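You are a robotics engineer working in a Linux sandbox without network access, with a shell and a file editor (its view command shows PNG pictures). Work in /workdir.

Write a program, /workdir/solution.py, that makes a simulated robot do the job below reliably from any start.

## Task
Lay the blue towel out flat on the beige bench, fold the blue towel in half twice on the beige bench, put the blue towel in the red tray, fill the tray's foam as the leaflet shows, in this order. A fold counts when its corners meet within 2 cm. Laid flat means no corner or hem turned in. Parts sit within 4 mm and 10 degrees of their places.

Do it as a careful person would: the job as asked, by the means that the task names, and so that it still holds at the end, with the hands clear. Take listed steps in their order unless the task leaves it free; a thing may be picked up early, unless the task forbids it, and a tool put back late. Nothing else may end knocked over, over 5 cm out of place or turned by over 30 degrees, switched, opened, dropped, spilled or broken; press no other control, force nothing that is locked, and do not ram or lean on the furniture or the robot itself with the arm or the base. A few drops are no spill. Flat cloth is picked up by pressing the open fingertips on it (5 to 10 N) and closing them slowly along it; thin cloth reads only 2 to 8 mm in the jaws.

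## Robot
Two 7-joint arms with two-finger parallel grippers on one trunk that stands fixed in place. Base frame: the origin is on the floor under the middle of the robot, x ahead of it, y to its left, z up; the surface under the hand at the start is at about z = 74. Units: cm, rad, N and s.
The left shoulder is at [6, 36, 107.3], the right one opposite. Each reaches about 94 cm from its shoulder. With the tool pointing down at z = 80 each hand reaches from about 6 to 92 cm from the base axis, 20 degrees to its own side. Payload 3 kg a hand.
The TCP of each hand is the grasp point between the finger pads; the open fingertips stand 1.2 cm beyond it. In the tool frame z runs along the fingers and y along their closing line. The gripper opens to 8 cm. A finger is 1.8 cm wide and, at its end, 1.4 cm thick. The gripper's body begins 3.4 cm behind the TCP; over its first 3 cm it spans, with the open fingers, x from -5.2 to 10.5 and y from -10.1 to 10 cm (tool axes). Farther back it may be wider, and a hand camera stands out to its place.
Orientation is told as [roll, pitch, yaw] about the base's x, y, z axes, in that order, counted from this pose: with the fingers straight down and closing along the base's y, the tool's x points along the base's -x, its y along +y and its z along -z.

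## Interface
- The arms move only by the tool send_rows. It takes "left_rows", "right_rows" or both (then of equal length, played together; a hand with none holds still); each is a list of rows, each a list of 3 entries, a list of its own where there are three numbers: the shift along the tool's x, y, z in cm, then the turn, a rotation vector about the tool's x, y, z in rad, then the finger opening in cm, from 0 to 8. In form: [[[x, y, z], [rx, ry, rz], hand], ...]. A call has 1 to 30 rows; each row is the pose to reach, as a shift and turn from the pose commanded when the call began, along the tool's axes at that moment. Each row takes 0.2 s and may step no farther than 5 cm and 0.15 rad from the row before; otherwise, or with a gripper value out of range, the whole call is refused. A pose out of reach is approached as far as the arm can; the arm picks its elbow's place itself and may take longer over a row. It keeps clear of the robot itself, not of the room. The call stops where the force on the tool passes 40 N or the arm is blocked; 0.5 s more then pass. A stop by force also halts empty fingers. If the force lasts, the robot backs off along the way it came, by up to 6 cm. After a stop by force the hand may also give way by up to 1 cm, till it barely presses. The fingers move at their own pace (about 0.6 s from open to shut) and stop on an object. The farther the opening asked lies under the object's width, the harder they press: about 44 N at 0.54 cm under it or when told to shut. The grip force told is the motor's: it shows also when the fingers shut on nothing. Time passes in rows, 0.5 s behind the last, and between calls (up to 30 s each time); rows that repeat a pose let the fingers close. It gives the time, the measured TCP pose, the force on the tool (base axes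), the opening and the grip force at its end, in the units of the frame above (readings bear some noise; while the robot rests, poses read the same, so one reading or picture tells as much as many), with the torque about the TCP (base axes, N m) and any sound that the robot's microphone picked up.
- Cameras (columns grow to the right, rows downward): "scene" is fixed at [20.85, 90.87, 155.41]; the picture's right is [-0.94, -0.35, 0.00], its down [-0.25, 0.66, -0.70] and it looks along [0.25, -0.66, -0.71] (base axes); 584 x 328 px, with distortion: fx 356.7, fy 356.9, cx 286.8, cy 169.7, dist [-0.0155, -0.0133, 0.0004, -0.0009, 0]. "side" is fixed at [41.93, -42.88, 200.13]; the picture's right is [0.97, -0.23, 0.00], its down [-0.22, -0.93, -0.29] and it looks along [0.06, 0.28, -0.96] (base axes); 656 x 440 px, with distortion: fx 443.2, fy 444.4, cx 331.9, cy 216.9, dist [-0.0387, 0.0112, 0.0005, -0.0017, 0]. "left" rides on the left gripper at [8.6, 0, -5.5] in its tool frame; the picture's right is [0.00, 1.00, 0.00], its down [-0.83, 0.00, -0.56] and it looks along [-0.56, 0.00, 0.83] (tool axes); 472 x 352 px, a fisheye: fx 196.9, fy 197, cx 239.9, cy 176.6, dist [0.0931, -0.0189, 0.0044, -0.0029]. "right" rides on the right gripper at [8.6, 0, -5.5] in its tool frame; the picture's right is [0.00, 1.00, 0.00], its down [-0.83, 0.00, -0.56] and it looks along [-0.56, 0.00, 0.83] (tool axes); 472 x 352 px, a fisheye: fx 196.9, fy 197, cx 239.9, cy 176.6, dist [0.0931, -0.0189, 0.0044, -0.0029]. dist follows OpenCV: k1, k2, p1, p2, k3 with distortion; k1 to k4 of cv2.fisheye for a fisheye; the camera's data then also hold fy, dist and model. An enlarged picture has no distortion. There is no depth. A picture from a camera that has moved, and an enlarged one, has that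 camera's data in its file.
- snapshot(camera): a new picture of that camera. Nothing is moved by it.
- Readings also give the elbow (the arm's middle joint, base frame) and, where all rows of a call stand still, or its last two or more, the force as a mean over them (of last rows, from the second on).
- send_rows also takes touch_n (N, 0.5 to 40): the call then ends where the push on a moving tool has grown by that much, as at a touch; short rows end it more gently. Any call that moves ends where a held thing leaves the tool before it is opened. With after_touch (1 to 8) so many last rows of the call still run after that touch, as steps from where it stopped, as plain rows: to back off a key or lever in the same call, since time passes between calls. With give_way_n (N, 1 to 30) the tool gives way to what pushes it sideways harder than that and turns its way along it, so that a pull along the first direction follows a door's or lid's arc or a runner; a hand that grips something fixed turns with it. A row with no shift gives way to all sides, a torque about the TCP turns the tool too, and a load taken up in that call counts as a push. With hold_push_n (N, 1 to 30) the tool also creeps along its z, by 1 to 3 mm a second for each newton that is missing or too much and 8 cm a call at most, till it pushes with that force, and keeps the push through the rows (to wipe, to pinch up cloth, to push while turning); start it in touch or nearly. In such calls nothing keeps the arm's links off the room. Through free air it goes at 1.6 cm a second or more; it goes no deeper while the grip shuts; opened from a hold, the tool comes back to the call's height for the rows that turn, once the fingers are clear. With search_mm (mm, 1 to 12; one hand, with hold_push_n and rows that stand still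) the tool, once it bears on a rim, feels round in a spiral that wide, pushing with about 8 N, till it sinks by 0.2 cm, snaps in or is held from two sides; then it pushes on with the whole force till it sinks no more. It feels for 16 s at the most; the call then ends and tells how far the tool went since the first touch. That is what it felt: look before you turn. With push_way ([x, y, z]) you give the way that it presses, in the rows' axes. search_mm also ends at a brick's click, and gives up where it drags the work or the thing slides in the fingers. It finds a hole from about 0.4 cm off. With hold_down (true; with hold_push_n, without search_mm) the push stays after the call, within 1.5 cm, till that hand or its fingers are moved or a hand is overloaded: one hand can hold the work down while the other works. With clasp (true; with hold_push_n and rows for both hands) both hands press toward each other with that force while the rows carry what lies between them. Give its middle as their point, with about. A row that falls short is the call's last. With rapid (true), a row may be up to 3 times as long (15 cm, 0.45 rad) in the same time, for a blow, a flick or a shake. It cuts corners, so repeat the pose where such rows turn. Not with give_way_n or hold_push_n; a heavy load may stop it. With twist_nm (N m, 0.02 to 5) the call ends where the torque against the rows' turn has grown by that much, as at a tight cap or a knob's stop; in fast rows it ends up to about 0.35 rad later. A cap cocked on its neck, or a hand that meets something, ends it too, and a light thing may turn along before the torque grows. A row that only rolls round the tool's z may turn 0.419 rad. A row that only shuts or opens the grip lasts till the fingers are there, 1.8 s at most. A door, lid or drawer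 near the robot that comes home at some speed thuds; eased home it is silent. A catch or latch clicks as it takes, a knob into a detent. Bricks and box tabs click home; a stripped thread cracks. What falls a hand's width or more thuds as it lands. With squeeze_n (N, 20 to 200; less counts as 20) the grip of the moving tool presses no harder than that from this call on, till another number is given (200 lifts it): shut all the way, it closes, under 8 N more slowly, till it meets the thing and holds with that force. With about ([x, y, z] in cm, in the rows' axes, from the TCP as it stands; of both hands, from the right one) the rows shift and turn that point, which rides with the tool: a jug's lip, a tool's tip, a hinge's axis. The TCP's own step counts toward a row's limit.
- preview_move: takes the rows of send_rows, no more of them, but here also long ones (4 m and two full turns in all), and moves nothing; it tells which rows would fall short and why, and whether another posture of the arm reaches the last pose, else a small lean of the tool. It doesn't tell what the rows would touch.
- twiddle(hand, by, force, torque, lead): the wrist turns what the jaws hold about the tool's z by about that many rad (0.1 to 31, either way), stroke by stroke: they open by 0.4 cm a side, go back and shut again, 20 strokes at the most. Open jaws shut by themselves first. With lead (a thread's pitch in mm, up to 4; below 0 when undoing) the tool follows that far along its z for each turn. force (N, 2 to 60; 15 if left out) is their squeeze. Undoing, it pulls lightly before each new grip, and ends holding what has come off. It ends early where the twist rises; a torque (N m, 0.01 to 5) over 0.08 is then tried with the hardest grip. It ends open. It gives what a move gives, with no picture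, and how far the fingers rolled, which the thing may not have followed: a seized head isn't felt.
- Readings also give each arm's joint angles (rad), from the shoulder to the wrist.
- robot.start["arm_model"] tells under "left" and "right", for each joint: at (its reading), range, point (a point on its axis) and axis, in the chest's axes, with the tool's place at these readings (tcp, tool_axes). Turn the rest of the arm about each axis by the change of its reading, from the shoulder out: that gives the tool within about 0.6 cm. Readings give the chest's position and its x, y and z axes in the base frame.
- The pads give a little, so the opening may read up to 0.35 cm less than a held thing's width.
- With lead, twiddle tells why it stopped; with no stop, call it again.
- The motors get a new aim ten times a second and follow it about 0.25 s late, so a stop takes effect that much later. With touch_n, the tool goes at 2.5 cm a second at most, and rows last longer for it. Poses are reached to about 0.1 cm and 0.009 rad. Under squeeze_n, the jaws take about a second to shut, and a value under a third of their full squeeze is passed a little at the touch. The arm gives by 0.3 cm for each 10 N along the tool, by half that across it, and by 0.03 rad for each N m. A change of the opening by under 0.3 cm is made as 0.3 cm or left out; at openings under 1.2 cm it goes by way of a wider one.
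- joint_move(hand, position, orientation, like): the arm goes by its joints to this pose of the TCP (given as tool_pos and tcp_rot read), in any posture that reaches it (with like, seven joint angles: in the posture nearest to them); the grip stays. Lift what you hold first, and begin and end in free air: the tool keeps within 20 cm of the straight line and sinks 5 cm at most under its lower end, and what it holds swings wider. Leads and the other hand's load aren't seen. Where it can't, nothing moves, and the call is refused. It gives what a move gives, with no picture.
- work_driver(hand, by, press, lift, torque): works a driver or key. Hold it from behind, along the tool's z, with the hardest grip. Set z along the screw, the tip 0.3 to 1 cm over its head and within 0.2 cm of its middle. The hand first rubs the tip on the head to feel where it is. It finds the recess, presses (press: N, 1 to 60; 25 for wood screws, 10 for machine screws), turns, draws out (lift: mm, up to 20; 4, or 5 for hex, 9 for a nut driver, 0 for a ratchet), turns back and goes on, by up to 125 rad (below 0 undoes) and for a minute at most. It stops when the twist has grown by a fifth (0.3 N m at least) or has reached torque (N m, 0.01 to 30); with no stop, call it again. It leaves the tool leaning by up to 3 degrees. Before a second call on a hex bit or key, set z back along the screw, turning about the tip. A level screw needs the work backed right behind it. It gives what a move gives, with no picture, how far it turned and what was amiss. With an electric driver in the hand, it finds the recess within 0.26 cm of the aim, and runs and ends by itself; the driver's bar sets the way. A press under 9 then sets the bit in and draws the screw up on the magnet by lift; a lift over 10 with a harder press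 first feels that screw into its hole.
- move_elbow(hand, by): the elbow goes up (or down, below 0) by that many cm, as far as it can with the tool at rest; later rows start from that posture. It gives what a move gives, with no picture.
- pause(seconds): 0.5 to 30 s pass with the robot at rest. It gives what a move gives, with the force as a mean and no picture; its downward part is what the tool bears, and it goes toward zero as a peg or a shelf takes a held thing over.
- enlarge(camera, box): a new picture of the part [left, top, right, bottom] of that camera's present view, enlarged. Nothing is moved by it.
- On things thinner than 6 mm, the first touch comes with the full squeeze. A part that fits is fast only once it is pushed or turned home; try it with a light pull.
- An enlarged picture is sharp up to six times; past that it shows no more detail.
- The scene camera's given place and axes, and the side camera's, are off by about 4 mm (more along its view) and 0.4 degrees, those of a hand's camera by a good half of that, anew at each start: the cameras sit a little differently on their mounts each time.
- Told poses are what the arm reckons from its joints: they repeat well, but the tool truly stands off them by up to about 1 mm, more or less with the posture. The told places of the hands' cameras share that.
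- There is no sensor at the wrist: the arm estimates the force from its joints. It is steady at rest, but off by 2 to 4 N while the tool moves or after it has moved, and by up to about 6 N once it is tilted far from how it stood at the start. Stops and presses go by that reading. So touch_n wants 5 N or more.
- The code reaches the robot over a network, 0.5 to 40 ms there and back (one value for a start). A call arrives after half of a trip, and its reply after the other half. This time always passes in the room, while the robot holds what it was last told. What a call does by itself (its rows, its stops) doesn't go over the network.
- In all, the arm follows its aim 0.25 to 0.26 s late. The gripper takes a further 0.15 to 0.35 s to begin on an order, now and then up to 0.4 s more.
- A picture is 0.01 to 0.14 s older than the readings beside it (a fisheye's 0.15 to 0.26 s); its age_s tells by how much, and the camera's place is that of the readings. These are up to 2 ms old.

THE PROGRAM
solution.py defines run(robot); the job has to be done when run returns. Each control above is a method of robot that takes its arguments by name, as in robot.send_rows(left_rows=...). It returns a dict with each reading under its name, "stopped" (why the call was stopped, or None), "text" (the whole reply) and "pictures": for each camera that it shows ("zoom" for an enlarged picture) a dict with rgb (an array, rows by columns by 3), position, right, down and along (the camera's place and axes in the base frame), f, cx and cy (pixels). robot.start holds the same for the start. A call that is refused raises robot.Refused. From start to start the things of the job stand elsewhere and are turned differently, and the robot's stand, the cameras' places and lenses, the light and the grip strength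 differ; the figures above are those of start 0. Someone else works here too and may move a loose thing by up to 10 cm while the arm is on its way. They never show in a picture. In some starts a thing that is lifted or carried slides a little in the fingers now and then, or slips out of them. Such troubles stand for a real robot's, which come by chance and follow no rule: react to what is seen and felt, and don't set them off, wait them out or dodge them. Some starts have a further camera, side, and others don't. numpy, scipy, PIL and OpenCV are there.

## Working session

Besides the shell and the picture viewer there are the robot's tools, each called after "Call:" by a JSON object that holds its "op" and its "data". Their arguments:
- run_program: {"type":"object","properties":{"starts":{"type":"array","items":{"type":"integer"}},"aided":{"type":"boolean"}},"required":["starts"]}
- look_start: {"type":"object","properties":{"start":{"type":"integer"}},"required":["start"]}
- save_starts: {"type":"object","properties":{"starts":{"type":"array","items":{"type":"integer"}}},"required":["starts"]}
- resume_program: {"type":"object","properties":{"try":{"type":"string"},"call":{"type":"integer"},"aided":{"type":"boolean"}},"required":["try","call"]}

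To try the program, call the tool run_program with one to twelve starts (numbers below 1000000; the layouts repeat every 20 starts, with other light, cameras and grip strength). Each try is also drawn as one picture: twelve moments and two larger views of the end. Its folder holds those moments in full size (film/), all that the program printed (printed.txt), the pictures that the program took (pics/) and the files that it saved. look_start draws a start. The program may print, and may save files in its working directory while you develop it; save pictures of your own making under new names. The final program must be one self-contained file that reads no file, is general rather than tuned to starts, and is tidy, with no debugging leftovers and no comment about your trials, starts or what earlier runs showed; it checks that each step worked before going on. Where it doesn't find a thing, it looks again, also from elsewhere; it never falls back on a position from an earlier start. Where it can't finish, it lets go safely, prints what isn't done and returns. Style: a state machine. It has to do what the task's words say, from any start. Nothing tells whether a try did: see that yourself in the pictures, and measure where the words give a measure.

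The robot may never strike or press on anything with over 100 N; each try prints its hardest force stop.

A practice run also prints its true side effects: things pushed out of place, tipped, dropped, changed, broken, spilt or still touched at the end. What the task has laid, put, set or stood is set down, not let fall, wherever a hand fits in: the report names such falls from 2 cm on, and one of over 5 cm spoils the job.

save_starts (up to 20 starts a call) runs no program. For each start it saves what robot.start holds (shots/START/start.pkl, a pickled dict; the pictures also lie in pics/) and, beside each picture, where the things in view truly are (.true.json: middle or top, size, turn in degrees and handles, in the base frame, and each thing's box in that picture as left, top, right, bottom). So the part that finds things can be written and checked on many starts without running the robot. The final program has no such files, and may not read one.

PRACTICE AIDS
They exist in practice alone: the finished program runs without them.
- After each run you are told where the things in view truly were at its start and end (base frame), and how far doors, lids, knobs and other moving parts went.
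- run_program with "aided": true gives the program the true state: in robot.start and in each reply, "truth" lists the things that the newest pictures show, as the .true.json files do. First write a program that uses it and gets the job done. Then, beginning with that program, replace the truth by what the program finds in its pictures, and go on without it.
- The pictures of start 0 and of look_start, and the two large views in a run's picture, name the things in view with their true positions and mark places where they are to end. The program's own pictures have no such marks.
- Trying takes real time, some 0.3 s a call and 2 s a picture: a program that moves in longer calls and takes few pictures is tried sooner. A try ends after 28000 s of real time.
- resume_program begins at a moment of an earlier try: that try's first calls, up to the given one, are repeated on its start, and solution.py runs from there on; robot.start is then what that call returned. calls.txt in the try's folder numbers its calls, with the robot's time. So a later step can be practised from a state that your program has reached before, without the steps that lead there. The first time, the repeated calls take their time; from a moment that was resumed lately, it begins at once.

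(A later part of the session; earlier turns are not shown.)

```bash
cd /workdir; cat src/4_towel.py | tail -n +271
```

```text
        self.centre = vec(self.bench.edge + 14, self.lane)

    def trails_far(self):
        """Whether enough of the held towel lies on the bench to keep it there when its hem hangs over the edge."""
        blue = False
        for hand in HANDS:
            view = TopView(self.rig.robot.snapshot(camera=hand)["pictures"][hand], (self.bench.edge + 31, self.lane), (9, 20), res=0.4)
            blue = blue | is_towel(*view.tint(self.bench.paper[hand])) & view.seen
            print('  far', hand, int((is_towel(*view.tint(self.bench.paper[hand])) & view.seen).sum() * 0.16), end='') #DEV
        print() #DEV
        return blue.sum() * view.res ** 2 > 120

    def draw_out(self, rim):
        """Draws the towel away from the robot under two fingertips on its far hem, which pulls it straight."""
        box, obstacles, grasps, goals = Rectangle(rim), self.bench.obstacles(), {}, {}
        for hand in HANDS:
            for aside in SIGN[hand] * np.arange(min(box.size[1] / 2 - 2, 14.5), 3, -1):
                goal = in_reach(hand, way((self.bench.edge + TOWEL_SIDE + 1.2, self.lane + aside), PRESS_Z, 0, (0, 0), 0.5))
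                goal[2] += 0.1 + 0.7 * norm(goal[4:6])
                point = box.centre + box.v * aside
                grasps[hand], goals[hand] = filled(way(point + box.u * (chord(rim, point, box.u)[1] - 1.6)), goal), goal
                if min(room(goal, obstacles), room(grasps[hand], obstacles)) > 1:
                    break
        self.rig.move(**self.approach(grasps))
        self.press(grasps)
        self.rig.rub(step=0.8, hold=1, **goals)
        print(' drawn', [self.rig.force[h] for h in HANDS], aside) #DEV
        self.centre = vec(self.bench.edge + 19, self.lane)

    def shake_out(self, rim):
        """Hangs the towel by the sharpest corner that a hand can get at and trails it out on the bench."""
        rig, sharp, edge = self.rig, bends(rim, 10), self.bench.edge
        options = []
        for k, hand in product(tips(rim), HANDS):
            inward = unit(rim[(k + 10) % len(rim)] + rim[k - 10] - 2 * rim[k])
            point = rim[k] + 2.6 * inward
            options += [(0.3 * cost - sharp[k] + 0.04 * norm(point - self.hint), hand, grasp)
                        for cost, grasp in self.stances(hand, point, heading(inward), 3.6)]
        for _, hand, grasp in sorted(options, key=lambda option: option[0])[:12]:
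            if rig.feasible(**self.approach({hand: grasp})):
                break
        else:
            raise Setback("no corner of the towel can be got at")
        print('  tip', hand, np.round(grasp[:6] - [edge, self.lane, 74, 0, 0, 0], 1)) #DEV
        if hand == "left":
            self.bench.withdraw("right")
        rig.move(**{hand: [*self.approach({hand: grasp})[hand][:-1], way(z=grasp[2] + 3)]})
        rig.attempt(step=0.25, options={"touch_n": 6}, **{hand: grasp})
        grasp[2] = max(grasp[2], rig.pos[hand][2] - 0.3)
        self.pinch({hand: grasp})
        far, near = (vec(edge + x, self.lane + y) for x, y in ((min(30, 72 - edge), 15), (8, -15)))
        path = ((rig.aim[hand], 96), (far, 122), (far, 118), (0.9 * far + 0.1 * near, 110), (near, 78))
        rig.move(step=3, **{hand: [in_reach(hand, way(xy, z, ABREAST[hand], (0, 0), 0), 27) for xy, z in path]})
        rig.fingers(**{hand: [2, 4, 5, 5]})
        self.centre = (far + near) / 2

    def put_down(self):
        """Lays whatever the hands hold of the towel on the bench."""
        rig = self.rig
        hands = [h for h in HANDS if rig.aim[h][6] == 0]
        if any(rig.width[h] > 0.12 and rig.pos[h][2] > 81 for h in hands):
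            middle = np.mean([rig.aim[h][:3] for h in hands], 0)
            ahead = min(8 + 0.6 * (middle[2] - 78), 24)
            shifts = (vec(self.bench.edge + x, self.lane, z) - middle for x, z in ((ahead, middle[2]), (8, 78.5)))
            poses = [{h: filled(way(rig.aim[h][:2] + shift[:2], rig.aim[h][2] + shift[2]), rig.aim[h]) for h in hands} for shift in shifts]
            rig.attempt(step=3, **{h: [in_reach(h, p[h], 27) for p in poses] for h in hands})
            self.centre = vec(self.bench.edge + 16, self.lane)

    # ----- folding

    def strip_place(self):
        """The middle and heading for the doubled towel, so that one corner juts over the bench's edge and the hands have room at both ends."""
        bench = self.bench
        side, obstacles, options = bench.berth()[1] + 11.5, bench.obstacles(), []
        for y, turn in product(side + np.arange(10, 30), np.arange(-0.55, -0.2, 0.05)):
            u, v = towards(turn), perp(towards(turn))
            end = vec(bench.edge - JUT + turn, y) + v * TOWEL_SIDE / 4
            grips = {h: pinning(h, vec(*(end + u * 2.5 + SIGN[h] * v * 7.6), BENCH_Z), turn, TILTS[h], 2) for h in HANDS}
            margins = (*((norm(stretch_of(h, grips[h])) - 24) / 2 for h in HANDS), y + TOWEL_SIDE * u[1] - side - 1,
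                       room(pair(end + u * 31, 77, 13.4, SPLAY, turn=turn)["left"], obstacles))
            options.append((min(*margins, 2) - abs(turn + 0.35) - 0.01 * y, end + u * TOWEL_SIDE / 2, turn, margins))
        print('  place', np.round(max(options, key=lambda option: option[0])[3], 1)) #DEV
        return max(options, key=lambda option: option[0])[1:3]

    def fold_once(self, rim):
        """Lifts the flat towel by the ends of its midline, swings it round and lays it down doubled, moving to the left."""
        bench, box = self.bench, Rectangle(rim)
        bench.edge = find_edge(self.scene, bench.paper["right"], bench.edge + 1.5, 3, self.lane + np.arange(-18, 18))
        right, left = chord(rim, box.centre, box.v)
        middle, span, turn = box.centre + box.v * (left + right) / 2, left - right - 2.8, heading(box.u)
        goal, slant = self.strip_place()
        grasps = {h: filled(p, way(grip=4.4)) for h, p in pair(middle, PRESS_Z, span, turn=turn).items()}
        self.rig.move(**self.approach(grasps))
        self.pinch(grasps)
        self.sweep(pair(middle, 86, span - 1, turn=turn), pair(middle, 93, span - 1.2), step=2.5)
        span = self.tauten(lambda s: pair(middle, 93, s), span + vec(-0.8, -0.2, 0.4, 1.0))
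        forward = perp(towards(slant))
        start = goal - forward * 11
        for turn in slant + np.pi / 2 * vec(1, -1) * (1 if goal[1] < -2 else -1):
            swing = [pair(middle + (start - middle) * k, 93, span - 0.3, turn=turn * k) for k in np.linspace(0, 1, 7)[1:]]
            laying = [pair(start + forward * run, z, span, turn=turn) for run, z in TRAIL]
            if self.rig.feasible(**self.reachable(*swing[1::2], *laying[::2], pair(goal + forward * 9, 77, span, turn=turn))):
                break
            print('not', turn, self.rig.preview[:300]) #DEV
        self.sweep(*swing, turn=0.1, hold=3)
        self.sweep(*laying, step=2)
        self.lay_down(forward, 0.0)
        self.centre = goal

    def lay_down(self, forward, thickness, opening=4.0):
        """Lowers the held cloth and opens the leading fingers; the hands move and open by turns, as grippers lag."""
        rig = self.rig
        rig.rub(step=0.3, **{h: way(z=PRESS_Z + 0.55 + thickness + 0.7 * norm(rig.aim[h][4:6])) for h in HANDS})
        if V.get('pics') and thickness: rig.robot.enlarge(camera='right', box=[110, 100, 370, 270]); rig.robot.tw('down') #DEV
        paths = {h: [] for h in HANDS}
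        for hand, gap in product(HANDS, np.linspace(1.3, opening, 4)):
            paths[hand] += [way(grip=gap), in_reach(hand, filled(way(rig.aim[hand][:2] + forward * gap / 2, grip=gap), rig.aim[hand]), 0)]
        rig.rub(hold=1, **paths)
        if V.get('pics') and thickness: rig.robot.enlarge(camera='right', box=[110, 100, 370, 270]); rig.robot.tw('open') #DEV

    def scoop(self, rim, bites, tilts, thickness):
        """Takes every layer of the near end at both corners: one finger of each hand pins it and the other pushes it against that."""
        rig, box = self.rig, Rectangle(rim)
        turn, end = heading(box.u), box.centre - box.u * (box.size[0] / 2 - 3)
        sides = dict(zip(HANDS[::-1], chord(rim, end, box.v)))
        pins = {}
        for hand, aside in sides.items():
            hem = chord(rim, end + box.v * (aside - SIGN[hand] * 2.3), box.u)[0]
            pins[hand] = vec(*(end + box.u * (hem + bites[hand]) + box.v * (aside - SIGN[hand] * INSET[hand])), BENCH_Z + thickness)

        def pose(hand, gap, up=-0.25):
            return pinning(hand, pins[hand] + vec(0, 0, up), turn, tilts[hand] or 1.05 * thickness / (gap + 1.4), gap)

        gaps = {h: np.linspace(1.3 + bites[h], 1.3, 7) for h in HANDS}
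        hover = {h: pose(h, gaps[h][0], 3) for h in HANDS}
        high = {h: filled(way(hover[h][:2] + box.u * 4 + SIGN[h] * box.v * 2, 88), hover[h]) for h in HANDS}
        for hand in HANDS[::-1]:
            for ahead in (0, 5, 10, 15) if tilts[hand] else ():
                with suppress(rig.robot.Refused):
                    rig.posture(hand, filled(way(high[hand][:2] + vec(1, SIGN[hand] / 3) * ahead, 88 + ahead / 2), high[hand]), ELBOW_AHEAD)
                    break
        rig.move(**{h: [high[h], hover[h]] for h in HANDS})
        self.press({h: pose(h, gaps[h][0]) for h in HANDS})
        if V.get('pics'): rig.robot.enlarge(camera='right', box=[110, 100, 370, 270]); rig.robot.tw('pinned') #DEV
        rig.rub(options={"squeeze_n": 200}, **{h: [filled(way(grip=grip), pose(h, gap)) for wider, gap in zip(gaps[h], gaps[h][1:])
                                                   for grip in (wider, gap)] for h in HANDS})
        if V.get('pics'): rig.robot.enlarge(camera='right', box=[110, 100, 370, 270]); rig.robot.tw('narrow') #DEV
        rig.rub(**{h: [filled(way(grip=grip), pose(h, 0.4, up)) for grip, up in ((1.3, -0.1), (0, -0.1), (0, 0.1), (0, 0.2))] for h in HANDS})
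        rig.fingers(left=0, right=0)
        if V.get('pics'): rig.robot.enlarge(camera='right', box=[110, 100, 370, 270]); rig.robot.tw('shut') #DEV
        self.lift(HANDS, box.u * 2.8)
        if V.get('pics'): rig.robot.enlarge(camera='right', box=[110, 100, 370, 270]); rig.robot.tw('lifted') #DEV
        return sides["left"] - sides["right"] - sum(INSET.values()) - 1.4

    def ledge(self):
        """The y at which both hands have most room to work on the doubled towel's end at the bench's edge."""
        bench, options = self.bench, []
        obstacles, side = bench.obstacles(), bench.berth()[1] + 11.5
        for y in side + np.arange(12.5, 32):
            grips = {h: pinning(h, vec(bench.edge + 1.5, y + SIGN[h] * 7.6, BENCH_Z), 0, TILT, 4.3) for h in HANDS}
            margins = [margin for h in HANDS for margin in ((norm(stretch_of(h, grips[h])) - 24) / 2, room(grips[h], obstacles))]
            margins.append(room(pair(vec(bench.edge + 29, y), 77, 13.4, SPLAY)["left"], obstacles))
            options.append((min(*margins, 2) - 0.02 * abs(y), y, margins))
        print('  ledge', max(options)[1], np.round(max(options)[2], 1)) #DEV
        return max(options)[1]

    def near_corner(self, expected):
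        """Where the right hand, on its way there, sees the doubled towel's near right corner."""
        view = self.rig.look("right", expected + LEFT * 2, 7, BENCH_Z + 0.15, 0.07)
        around = box_distance(view.xy - expected - (0, 2), (5, 5)) < 0
        rims = view.patches(is_towel(*view.tint(self.bench.paper["right"])) & around, 8)
        corner = corner_of(rims[0], -AHEAD, -LEFT) if rims else expected
        print('  corner', corner - expected) #DEV
        return corner if norm(corner - expected) < 3 else expected

    def fold_twice(self, rim):
        """Takes the doubled towel's near end, draws the other one to the bench's edge and lays the first on it there."""
        rig, edge, y, bites = self.rig, self.bench.edge, self.ledge(), {"left": 2.3, "right": 3.0}
        print('  jut %.2f' % (self.bench.edge - rim[:, 0].min()), 'edge %.2f' % (self.bench.edge - self.rig.robot.edge)) #DEV
        span = self.scoop(rim, bites, TILTS, 0.26)
        aside = span / 2 + INSET["right"] + 0.7

        def held(*points, back=0.0):
            return ({h: pair(vec(edge + x, y), z + 3 - bites[h], span, SPLAY, back)[h] for h in HANDS} for x, z in points)

        def arc(corner, *points):
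            return ({h: pair(corner + vec(x + bites[h], aside), z, span, SPLAY)[h] for h in HANDS} for x, z in points)

        self.sweep(*held((6, 88), (5, 100), (4, 110)), step=2.5)
        if V.get('pics'): rig.robot.snapshot(camera='scene'); rig.robot.tw('up') #DEV
        self.sweep(*held((-4, 110), (-4, 110), (-4, 101), back=-0.15), step=1.5, hold=2)
        if V.get('pics'): rig.robot.snapshot(camera='scene'); rig.robot.tw('hung') #DEV
        corner = vec(edge - JUT, y - aside)
        self.sweep(*held((4, 96), (14, 89), (21, 78)), *arc(corner, (TOWEL_SIDE - 7.5, 77)), step=2)
        if V.get('pics'): rig.robot.snapshot(camera='scene'); rig.robot.tw('drawn') #DEV
        self.sweep(*arc(corner, (20, 84.2), (14.2, 88.2), (10, 87.1), (6, 84)), step=1.5, hold=2)
        corner = self.near_corner(corner)
        if V.get('pics'): self.rig.robot.tw('arc'); print('   seen', corner - self.rig.robot.o[:2]) #DEV
        self.sweep(*arc(corner, (1.7, 79.2), (0.2, 77.4)), step=1.5)
        self.lay_down(-AHEAD, 0.45)
        self.centre = corner + TOWEL_SIDE / 4

    # ----- stowing

    def stow(self, rim):
        """Takes the folded towel by the corners of its jutting side and trails it into the tray's compartment."""
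        box, tray = Rectangle(rim), self.bench.tray
        span = self.scoop(rim, dict.fromkeys(HANDS, 3.0), dict.fromkeys(HANDS, TILT), 0.5)
        goal, u = posed(COMPARTMENT, tray)[:2], towards(tray[3])

        def held(ahead, z, span):
            return pair(goal + u * ahead, z, span, SPLAY, turn=tray[3])

        self.sweep(*(pair(box.centre + box.u * ahead, z, span, SPLAY, turn=heading(box.u)) for ahead, z in ((1, 86), (5, 92), (5, 97))), step=2.5)
        self.sweep(held(5, 97, span - 0.5), step=3.5)
        span = self.tauten(lambda s: held(5, 97, s), span + vec(-0.5, 0.1, 0.7, 1.3))
        self.sweep(held(8.5, 93, span), step=2, hold=3)
        if V.get('pics'): self.rig.robot.enlarge(camera='right', box=[110, 40, 370, 270]); self.rig.robot.tw('hung') #DEV
        self.sweep(*(held(ahead, z, span) for ahead, z in ((8.5, 91), (7.8, 88.8), (4.6, 85.2), (-3.2, 79.2), (-6.3, 77.8))), step=1.2)
        self.lay_down(-u, 0.9, 3.0)
        self.centre = goal
```

```bash
cd /workdir; cat src/2_rig.py; cat devrun.py
```

```text
# ---------------------------------------------------------------- the arms

class Rig:
    """The two arms, moved through waypoints in the base frame."""

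    def __init__(self, robot):
        self.robot = robot
        self.pos, self.axes, self.aim, self.width, self.force, self.joints = {}, {}, {}, {}, {}, {}
        self.mount, self.text = {}, ""
        self.read(robot.start)
        for h in HANDS:
            self.aim[h] = self.measured(h, min(8.0, self.width[h]))
            cam, back = dict(robot.start["pictures"][h]), self.axes[h].T
            cam["position"] = back @ (cam["position"] - self.pos[h])
            cam.update({k: back @ cam[k] for k in ("right", "down", "along")})
            self.mount[h] = cam
        self.trim = {h: np.zeros(6) for h in HANDS}

    def read(self, reply):
        self.text = reply.get("text", "")
        for h in HANDS:
            self.pos[h] = vec(*reply[h + "_tool_pos"])
            self.axes[h] = Rotation.from_euler("xyz", reply[h + "_tcp_rot"]).as_matrix() @ DOWN
            self.width[h] = reply[h + "_gripper_width"]
            self.force[h] = vec(*reply.get(h + "_mean force", reply[h + "_ft_force"]))
            self.joints[h] = vec(*reply[h + "_joint angles"])

    def measured(self, hand, grip, about=None):
        """Where a hand is, as a waypoint; of the yaws that fit, the one nearest to about or to the wrist's turn."""
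        along = self.axes[hand][:, 2]
        lean = unit(vec(along[1], -along[0])) * np.arccos(np.clip(-along[2], -1, 1))
        yaw = heading((frame(0, lean) @ DOWN).T @ self.axes[hand] @ DOWN[:, 0])
        if about is None:
            about = bearing(hand, self.pos[hand]) + SIGN[hand] * self.joints[hand][6]
        return vec(*self.pos[hand], about + wrap(yaw - about), *lean, grip)

    def rows(self, paths, step, turn):
        """Poses in small steps through each hand's waypoints, the hands keeping time."""
        paths = {h: list(np.atleast_2d(w)) for h, w in paths.items()}
        rows = {h: [self.aim[h]] for h in paths}
        for i in range(max(map(len, paths.values()))):
            goals = {h: filled(w[min(i, len(w) - 1)], rows[h][-1]) for h, w in paths.items()}
            count = max(max(norm(d[:3]) / step, np.hypot(d[3], norm(d[4:6])) / turn + 0.05)
                        for d in (goals[h] - rows[h][-1] for h in paths))
            for h in paths:
                line = np.linspace(rows[h][-1], goals[h], int(np.ceil(count)) + 1)[1:]
                line[:, 6] = goals[h][6]
                rows[h].extend(line)
        return {h: poses[1:] for h, poses in rows.items()}

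    def feasible(self, **paths):
        """Whether the arms could run through waypoints without falling short."""
        rows = {h + "_rows": self.relative(h, poses) for h, poses in self.rows(paths, 10, 0.5).items()}
        self.preview = self.robot.preview_move(**rows)["text"]
        return "fall short" not in self.preview

    def attempt(self, step=4.5, turn=0.145, hold=0, options=None, **paths):
        """Runs the hands through their waypoints, together; tells whether they got to the last."""
        rows = {h: poses + poses[-1:] * hold for h, poses in self.rows(paths, step, turn).items()}
        return all(self.send({h: rows[h][first:first + 30] for h in paths}, options or {})
                   for first in range(0, len(next(iter(rows.values()))), 30))

    def move(self, **arguments):
        need(self.attempt(**arguments), "a move was cut short")

    def rub(self, step=4.5, hold=0, options=None, **paths):
        """Runs a short, light move in touch with the bench, going on from where a passing jolt stopped it."""
        rows = {h: poses + poses[-1:] * hold for h, poses in self.rows(paths, step, 0.145).items()}
        for _ in range(8):
            if self.attempt(options=options, **rows):
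                return
            stop = re.search(r"stopped in row (\d+)", self.text)
            if not stop or max(norm(self.force[h]) for h in rows) > 25:
                return
            rows = {h: poses[min(int(stop[1]), len(poses)) - 1:] for h, poses in rows.items()}

    def send(self, poses, options):
        reply = self.robot.send_rows(**{h + "_rows": self.relative(h, p) for h, p in poses.items()}, **options)
        self.read(reply)
        cut = reply["stopped"] or "approached as far" in reply["text"]
        for h, p in poses.items():
            self.aim[h] = self.measured(h, p[-1][6]) if cut or "hold_push_n" in options else p[-1]
        return not cut

    def relative(self, hand, poses):
        aim = self.aim[hand]
        back = frame(aim[3], aim[4:6]).T
        return [[(back @ (p[:3] - aim[:3])).tolist(),
                 Rotation.from_matrix(back @ frame(p[3], p[4:6])).as_rotvec().tolist(), float(p[6])] for p in poses]

    def fingers(self, options=None, **openings):
        """Rows that only work the grippers."""
        return self.attempt(options=options, **{h: [way(grip=g) for g in np.atleast_1d(gs)] for h, gs in openings.items()})

    def posture(self, hand, goal, like):
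        """Takes a hand to a waypoint with its joints near the given ones."""
        angles = Rotation.from_matrix(frame(goal[3], goal[4:6]) @ DOWN).as_euler("xyz")
        self.read(self.robot.joint_move(hand=hand, position=goal[:3].tolist(), orientation=angles.tolist(), like=list(like)))
        self.aim[hand] = self.measured(hand, self.aim[hand][6], goal[3])

    def trimmed(self, hand, cam, trim):
        """A hand's picture with its camera's place corrected by a shift and a turn in the tool's axes."""
        axes = self.axes[hand]
        turn = Rotation.from_rotvec(axes @ trim[3:]).as_matrix()
        return dict(cam, position=cam["position"] + axes @ trim[:3], **{k: turn @ cam[k] for k in ("right", "down", "along")})

    def shoot(self, hand, centre, half, z=BENCH_Z):
        """An enlarged picture of a patch of a level plane, from a hand's camera."""
        hx, hy = np.broadcast_to(half, 2)
        patch = grid(centre[0] + vec(-hx, 0, hx), centre[1] + vec(-hy, 0, hy), [z]).reshape(-1, 3)
        uv = project(self.mount[hand], (patch - self.pos[hand]) @ self.axes[hand])
        size = np.array(self.mount[hand]["rgb"].shape[1::-1])
        low = np.clip(uv.min(0), 0, size - 20)
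        high = np.clip(uv.max(0), low + 20, size)
        cam = self.robot.enlarge(camera=hand, box=[int(v) for v in (*low, *high)])["pictures"]["zoom"]
        return self.trimmed(hand, cam, self.trim[hand])

    def look(self, hand, centre, half, z=BENCH_Z, res=0.1):
        return TopView(self.shoot(hand, centre, half, z), centre, np.add(half, 2), z, res)

    def overhead(self, hand, xy, height, pitch=0.3):
        """The waypoint that puts a hand's camera over xy, or as near to that as it reaches."""
        p = vec(xy[0], xy[1], height) - frame(0, (0, pitch)) @ self.mount[hand]["position"]
        pose = way(p, p[2], 0, (0, pitch), 8)
        while norm(stretch_of(hand, pose)) > 70:
            pose[:2] += unit(SHOULDER[hand][:2] - pose[:2])
            pose[5] = max(pose[5] - 0.03, 0)
        return pose


def room(pose, obstacles):
    """The least distance between the gripper, at a waypoint, and some points."""
    q, gap = (obstacles - pose[:3]) @ frame(pose[3], pose[4:6]), pose[6] / 2
    boxes = (((0, 0, -13.4), (3.8, 10.1, 10)), ((2.65, 0, -13.4), (7.85, 5.5, 10)),
             ((0, 0, -2.1), (1.1, gap + 2.6, 1.3)), ((0, 0, 0.2), (0.9, gap + 1.5, 1.0)))
    return min(box_distance(q - middle, half).min(initial=20) for middle, half in boxes)


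def shell(pose):
    """Points on the gripper's body at a waypoint."""
    housing, camera = (grid(xs, np.linspace(-y, y, 7), [-3.4, -8, -13]).reshape(-1, 3) for xs, y in (([-3.8, 0, 3.8], 10), ([-5.2, 7, 10.5], 5.5)))
    return np.vstack([housing, camera]) @ frame(pose[3], pose[4:6]).T + pose[:3]


def stretch_of(hand, pose):
    """From an arm's shoulder to its wrist, at a waypoint."""
    along, back = frame(pose[3], pose[4:6])[:, 2], SHOULDER[hand] - pose[:3]
    return 8.8 * unit(back - along * (back @ along)) - 21.1 * along - back


def in_reach(hand, pose, least=24, homeward=None):
    """A waypoint, leant as much as it takes for the arm to be neither at full stretch nor folded up."""
    pose, homeward = pose.copy(), SHOULDER[hand][:2] - pose[:2] if homeward is None else homeward
    for _ in range(20):
        span = norm(stretch_of(hand, pose))
        if least < span < 71.3:
            break
        pose[4:6] += leaning(homeward, 0.04 if span > 50 else -0.04)
    return pose


def strain(hand, pose):
    """A penalty for a waypoint near the limits of an arm with its elbow up."""
    stretch, level = stretch_of(hand, pose), pose[3] - bearing(hand, pose)
    span, length = norm(stretch[:2]), norm(stretch)
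    dip = 0.21 + np.arccos(min((length ** 2 + 475) / (78.6 * length), 1)) - np.arctan2(stretch[2], span)
    forearm = vec(*unit(stretch[:2]) * np.cos(dip), -np.sin(dip)) @ frame(pose[3], pose[4:6])
    roll = wrap(np.arctan2(-forearm[1], -forearm[0]) - level)
    turn, bend = SIGN[hand] * (level + wrap(roll, np.pi)), np.arccos(forearm[2]) * np.cos(roll)
    return (0.05 * abs(turn) + 20 * max(0, turn - 1.7, -3.3 - turn) + 12 * max(0, 0.15 - bend)
            + 0.3 * max(0, 24 - span) + 2 * max(0, length - 68))
import sys,traceback,pickle,os
import main
from main import *
from dev import Spy
NAMES={p.name:p for p in LEAFLET_ORDER}
def mark(j):
    b,t,r=j.bench,j.towel,j.robot
    S=dict(aim={h:a.copy() for h,a in j.rig.aim.items()},trim=j.rig.trim,mount=j.rig.mount,bench={k:v for k,v in vars(b).items() if k not in('rig','parts','seated','carried','fallen','lost')},parts={p.name:q for p,q in b.parts.items()},seated=[p.name for p in b.seated],towel=dict(centre=t.centre,lane=t.lane,hint=t.hint),job=dict(visits=j.visits,done=j.done,rim=j.rim,tried=j.tried),scene=t.scene if j.rim is not None and len(j.done)==1 else None)
    pickle.dump(S,open('state%d.pkl'%r.n,'wb')); return '@%d t%.0f'%(r.n,r.t)
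def restore(j,run,n):
    S=pickle.load(open('/workdir/runs/%s_start%d/state%d.pkl'%(run,j.robot.no,n),'rb'))
    j.rig.aim,j.rig.trim,j.rig.mount=S['aim'],S['trim'],S['mount']; vars(j.bench).update(S['bench']); vars(j.towel).update(S['towel']); vars(j).update(S.get('job',{})); j.towel.scene=S.get('scene')
    j.bench.parts={NAMES[k]:q for k,q in S['parts'].items()}; j.bench.seated=[NAMES[k] for k in S['seated']]
def info(j,folds):
    r,rim,v=j.robot,j.rim,j.towel.scene; R=Rectangle(rim); r.tw('look%d'%folds); r.keep('look%d_%d'%(folds,r.n),(rim,v.rgb.astype(np.uint8),v.origin))
    print('   neat',is_neat(v,rim,folds),R.size,'area %.0f fill %.3f gap %.1f'%(area(rim),area(rim)/R.size.prod(),R.corner_gap()),'groove %.1f %.1f'%(grooves(v,rim,1.0),grooves(v,rim,1.8)),'c',R.centre-[r.edge,j.towel.lane],'%.2f'%heading(R.u))
Job.mark=mark; Job.info=info
def guard(robot,go):
    r=Spy(robot)
    try: go(Job(r),r)
    except Setback as e: print('ABORT',e)
    except Exception: print(traceback.format_exc())
    r.report()
def variant(V):
    p='/workdir/tmp/count'; n=int(open(p).read()); open(p,'w').write(str(n+1)); print('variant',n,V[n%len(V)]); return V[n%len(V)]
def truth(r,parts=LEAFLET_ORDER):
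    print('   T',' '.join('%s %s t%s y%s'%(p.name[:3],r.truth[p.name]['centre'],r.truth[p.name].get('tilt'),r.truth[p.name]['yaw']) for p in parts if p.name in r.truth))
def topple(j,part):
    b,rig=j.bench,j.rig; goal=b.parts[part].copy(); b.inspect('left',part,goal); put=b.take('left',part,b.parts[part]); a=rig.aim['left']
    tip=a[4:6]@perp(towards(a[3])); d=0.75 if tip<0.2 else -0.75
    if part is BITS and rig.width['left']<3: lean=a[4:6]+leaning(perp(towards(a[3])),0.7); z=a[2]+4
    else: lean=a[4:6]+leaning(towards(a[3]),d); z=a[2]+0.5
    rig.move(left=[way(z=z),way(lean=lean)]); b.let_go('left',6); print()
def falls(j,r):
    main.V['fall']=1; j.survey(); b,rig=j.bench,j.rig; j.clear()
    if r.no%2:
        spot=b.free_spot('left',OIL,(b.edge+10,b.leaflet[0]-12),(b.home[1]+50,b.end-10))
        for tip in (-0.8,0.95):
            yaw=-1.57; p=way(spot,92,yaw,leaning(towards(yaw),tip),0); rig.move(left=[way(z=100),filled(way(z=100),p),p])
            print('room',room(filled(way(z=80),p),b.obstacles()))
            if room(filled(way(z=79),p),b.obstacles())>0.3: rig.move(left=way(z=81)); rig.attempt(step=.4,options={'touch_n':6},left=way(z=75)); print('tip',tip,rig.pos['left'])
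            rig.move(left=way(z=95))
        b.withdraw('left')
    for group in ((OIL,COUPLING,BITS),(LOCK,PLUGS)):
        for part in group:
            try: topple(j,part)
            except Setback as e: print('topple',e); j.let_go()
        for k in range(2):
            try: b.find_loose(); print('found; lost',[p.name for p in b.lost]); truth(r); break
            except (Setback,r.Refused) as e: print('SETBACK',e); j.let_go(); truth(r)
    r.snapshot(camera='scene'); truth(r)
def sabotage(j):
    b,rig=j.bench,j.rig; let_go=b.let_go; seen=set()
    def bad(hand,opening):
        if b.carried and b.carried[1] in b.seated and b.carried[1] not in seen:
            seen.add(b.carried[1]); a=rig.aim[hand].copy(); d=towards(len(seen)*2.1)*(0.7 if b.carried[1] in(TIN,OIL,BITS) else 0.5)
            rig.move(**{hand:[way(z=a[2]+2.2),way(a[:2]+d)]}); opening+=1
        let_go(hand,opening)
    b.let_go=bad; sits=b.sits
    def s2(h,p): ok=sits(h,p); truth(j.robot,[p]); return ok
    b.sits=s2
def once(j):
    ft=j.fold_twice
    def f():
        try: return ft()
        except Setback as e: print('STOP',e); j.let_go(); return None
    j.fold_twice=f
```

```bash
cd /workdir; cat lg.sh st.sh dev.py; sed -n '/def far_corner/,$p' tmp/src_069/4_towel.py; grep -n "def right_corner" tmp/src_069/4_towel.py
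```

```text
#!/bin/bash
for d in $(ls -d runs/$1* | sort -t t -k3 -n); do echo == ${d#runs/}; grep -v '^ *!![0-9]* stops so far[^/]*$' $d/log.txt | sed 's/ *!![0-9]* stops so far[^/]*$//; s/stops so far[^/]*\///' | grep -E "${2:-.}" | cut -c1-${3:-200}; done
#!/bin/bash
# condensed state trace
for d in $(ls -d runs/$1* | sort -t t -k3 -n); do echo "== ${d#runs/}"; grep -E '>>|Setback|Giving|Not done|job is|^\[look[12]|Trace|Error|^END' $d/log.txt | sed -E 's/^>> ([a-z_]*) @([0-9]*) t[0-9]*/\1/; s/^\[look([12])\].*(meet|MEET) ([0-9.]*)/<\3>/; s/^\[look[12]\].*/<->/; s/Setback in .[a-z_]*.:(.*)/{\1}/; s/make_room/mr/; s/^assess$//; s/^END.*//' | uniq | tr '\n' ' ' | tr -s ' ' | cut -c1-${2:-700}; echo; done
import re,sys,os,time,pickle
import numpy as np
np.set_printoptions(precision=2,suppress=True,legacy='1.25',linewidth=200)
class Spy:
    """logs every call"""
    def __init__(s,robot):
        s._r=robot; s.start=robot.start; s.Refused=robot.Refused; s.truth={}; s.n=0; s.t0=time.time(); s.t=0
        s.f=open('calls.log','w',buffering=1); s._see(robot.start)
        s.no=int(re.findall(r'start(\d+)',os.getcwd())[-1])
        s.T=pickle.load(open('/workdir/data/truth.pkl','rb'))[s.no%20]
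        s.edge=s.T['beige bench_top']['top'][0]-23.75; s.ty=s.T['red tray']['centre'][1]+11.5; s.o=np.array([s.edge,s.ty,74])
        if 'left' not in s.start.get('pictures',{}) or 'right' not in s.start['pictures']:
            s.start=dict(s.start); s.start['pictures']={}
            for c in('left','right'): q=robot.snapshot(camera=c); s._see(q); s.start['pictures'].update(q['pictures'])
            s.start.setdefault('arm_model',pickle.load(open('/workdir/shots/0/start.pkl','rb'))['arm_model'])
        sys.stdout=open('log.txt','w',buffering=1)
    def _see(s,r):
        for t in r.get('truth',[]): s.truth[t['name']+('_top' if 'top' in t else '')]=t
    def __getattr__(s,name):
        fn=getattr(s._r,name)
        def call(**kw):
            r=fn(**kw); s._see(r); s.n+=1
            o=' '.join(f'{k}={v}' for k,v in kw.items() if not k.endswith('rows'))
            hs=[h for h in('left','right') if h+'_rows' in kw or kw.get('hand')==h]
            l=f"{s.n} {name} {o}"
            if 'left_tool_pos' in r:
                s.t=r['time']; l+=f" t{r['time']}"
                for h in hs: l+=f" |{h[0]}{len(kw.get(h+'_rows',[]))} {r[h+'_tool_pos']} {np.round(r[h+'_tcp_rot'],2).tolist()} w{r[h+'_gripper_width']} F{r[h+'_ft_force']} q{np.round(r[h+'_joint angles'],1).tolist()}"
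            known=('tool_pos','tcp_rot','ft_force','torque:','gripper_width','grip_force','joint angles','elbow:','joints allow','chest ','time:','mean force','stops so far','stops so')
            ex=[x for x in r['text'].split('\n') if x.strip() and not any(k in x for k in known)] if name not in('snapshot','enlarge') else []
            if ex:
                l+=' !! '+' / '.join(ex)
                if name!='preview_move' and 'changed by as much' not in ex[0] and 'since the first touch' not in ex[0]: print(f'  !!{s.n}',re.sub(r' out of reach, approached as far as the arm can| \(the readings are from after the stop\)|; the commanded pose is now the measured one|the force on the tool passed its| \(1 is at the shoulder\)','',' / '.join(ex))[:150])
            s.f.write(l.replace(', ',',')+'\n')
            return r
        return call
    def tw(s,tag):
        t=s.truth.get('blue towel')
        if t: print(f"[{tag}] #{s.n} t{s.t:.0f}/{time.time()-s.t0:.0f}",' '.join('(%.1f %.1f %.1f)'%tuple(np.array(c)-s.o) for c in t.get('own_corners')),t.get('lies_open'),'top %.1f'%(t.get('top_z')-74),s.meet())
        else: print(f"[{tag}] #{s.n} t{s.t:.0f}/{time.time()-s.t0:.0f}")
    def meet(s):
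        o=s.own(); d=sorted(np.linalg.norm(o[i]-o[k]) for i in range(4) for k in range(i))
        return 'MEET %.1f'%d[-1] if d[-1]<8 else 'meet %.1f'%d[1] if d[1]<8 else ''
    def report(s):
        T=s.truth
        if 'red tray' not in T: return
        from main import LEAFLET_ORDER,pocket_of,vec,wrap
        t=T['red tray']; tray=vec(*t['centre'][:2],74,np.radians(t['yaw']+90)); s.tw('end')
        print('END tray',tray[:2]-s.T['red tray']['centre'][:2],'%.1f'%np.degrees(tray[3]),' '.join('%s %.2f/%.2f/%.0f'%(p.name[:3],np.linalg.norm(T[p.name]['centre'][:2]-pocket_of(p,tray)[:2]),T[p.name]['centre'][2]-s.T[p.name]['centre'][2]-.5,np.degrees(wrap(np.radians(T[p.name]['yaw'])-pocket_of(p,tray)[3],p.period)) if p.period else 0) for p in LEAFLET_ORDER if p.name in T))
    def own(s): return np.array(s.truth['blue towel']['own_corners'])[:,:2]
    def keep(s,name,obj): pickle.dump((obj,s.truth),open(name+'.pkl','wb'))

def load(f):
    import json,cv2
    c=json.load(open(f[:-3]+'json')); c={k:(np.array(v) if isinstance(v,list) else v) for k,v in c.items()}; c['rgb']=cv2.imread(f)[...,::-1].copy(); return c
    def far_corner(self, box, expected):
        """Where the right hand, on its way there, sees the doubled towel's far right corner."""
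        view = self.rig.look("right", expected + box.v * 2, 7, BENCH_Z + 0.25, 0.07)
        around = box_distance((view.xy - expected) @ np.array([box.u, box.v]).T - (0, 2), (5, 5)) < 0
        rims = view.patches(is_towel(*view.tint(self.bench.paper["right"])) & around, 12)
        corner = right_corner(rims[0], box.u) if rims else expected
        print('  corner', corner - expected) #DEV
        return corner if norm(corner - expected) < 3 else expected

    def fold_twice(self, rim):
        """Carries the jutting end of the doubled towel over onto its far end."""
        box, bites = Rectangle(rim), {"left": 2.3, "right": 3.0}
        turn, corner = heading(box.u), right_corner(rim, box.u)
        print('  jut %.2f' % (self.bench.edge - rim[:, 0].min()), 'edge %.2f' % (self.bench.edge - self.rig.robot.edge)) #DEV
        span = self.scoop(rim, bites, TILTS, 0.26)

        def arc(*points):
            end = corner + box.v * (span / 2 + INSET["right"] + 0.7) - box.u * 0.5
            return ({h: pair(end - box.u * (short + bites[h]), z, span, SPLAY, turn=turn)[h] for h in HANDS} for short, z in points)

        self.sweep(*arc((20, 84.2), (14.2, 88.2), (10, 87.1), (6, 84)), step=1.5, hold=2)
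        corner = self.far_corner(box, corner)
        if V.get('pics'): self.rig.robot.tw('arc'); print('   seen', corner - self.rig.robot.o[:2]) #DEV
        self.sweep(*arc((1.5, 79.2), (0, 77.4)), step=1.5)
        self.lay_down(box.u, 0.45)
        self.centre = box.centre + box.u * 8.3

    # ----- stowing

    def stow(self, rim):
        """Takes the folded towel by the ends of its crease and trails it into the tray's compartment."""
        box, tray = Rectangle(rim), self.bench.tray
        span = self.scoop(rim, dict.fromkeys(HANDS, 3.0), dict.fromkeys(HANDS, 0), 0.5)
        goal, u = posed(COMPARTMENT, tray)[:2], towards(tray[3])

        def held(ahead, z, span):
            return pair(goal + u * ahead, z, span, SPLAY, turn=tray[3])

        self.sweep(*(pair(box.centre + box.u * ahead, z, span, SPLAY, turn=heading(box.u)) for ahead, z in ((1, 86), (5, 92), (5, 97))), step=2.5)
        self.sweep(held(5, 97, span - 0.5), step=3.5)
        span = self.tauten(lambda s: held(5, 97, s), span + vec(-0.5, 0.1, 0.7, 1.3))
        self.sweep(held(8.5, 93, span), step=2, hold=3)
        if V.get('pics'): self.rig.robot.enlarge(camera='right', box=[110, 40, 370, 270]); self.rig.robot.tw('hung') #DEV
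        self.sweep(*(held(ahead, z, span) for ahead, z in ((8.5, 91), (7.8, 88.8), (4.6, 85.2), (-3.2, 79.2), (-6.3, 77.8))), step=1.2)
        self.lay_down(-u, 0.9, 3.0)
        self.centre = goal
49:def right_corner(rim, u):
```

```bash
cd /workdir; ls runs | sed -n '1,400p' | awk -F_ '{print $1}' | uniq -c | tail -15; for d in runs/069_* runs/070_* runs/067_* runs/068_*; do echo "== $d"; grep -v 'hardest press' $d/printed.txt | awk '/>> stow/{f=1} />> dock/{f=0} f' | cut -c1-170 | head -24; done
```

```text
      4 058
      4 059
      6 060
      6 061
      1 062
      1 063
      1 064
      1 065
      6 066
      1 067
      1 068
     12 069
      3 070
      6 071
      6 072
== runs/069_start200
== runs/069_start201
== runs/069_start202
== runs/069_start203
== runs/069_start204
== runs/069_start205
== runs/069_start206
== runs/069_start207
== runs/069_start208
== runs/069_start209
== runs/069_start210
== runs/069_start211
== runs/070_start208
== runs/070_start211
== runs/070_start218
== runs/067_start164
== runs/068_start164
```

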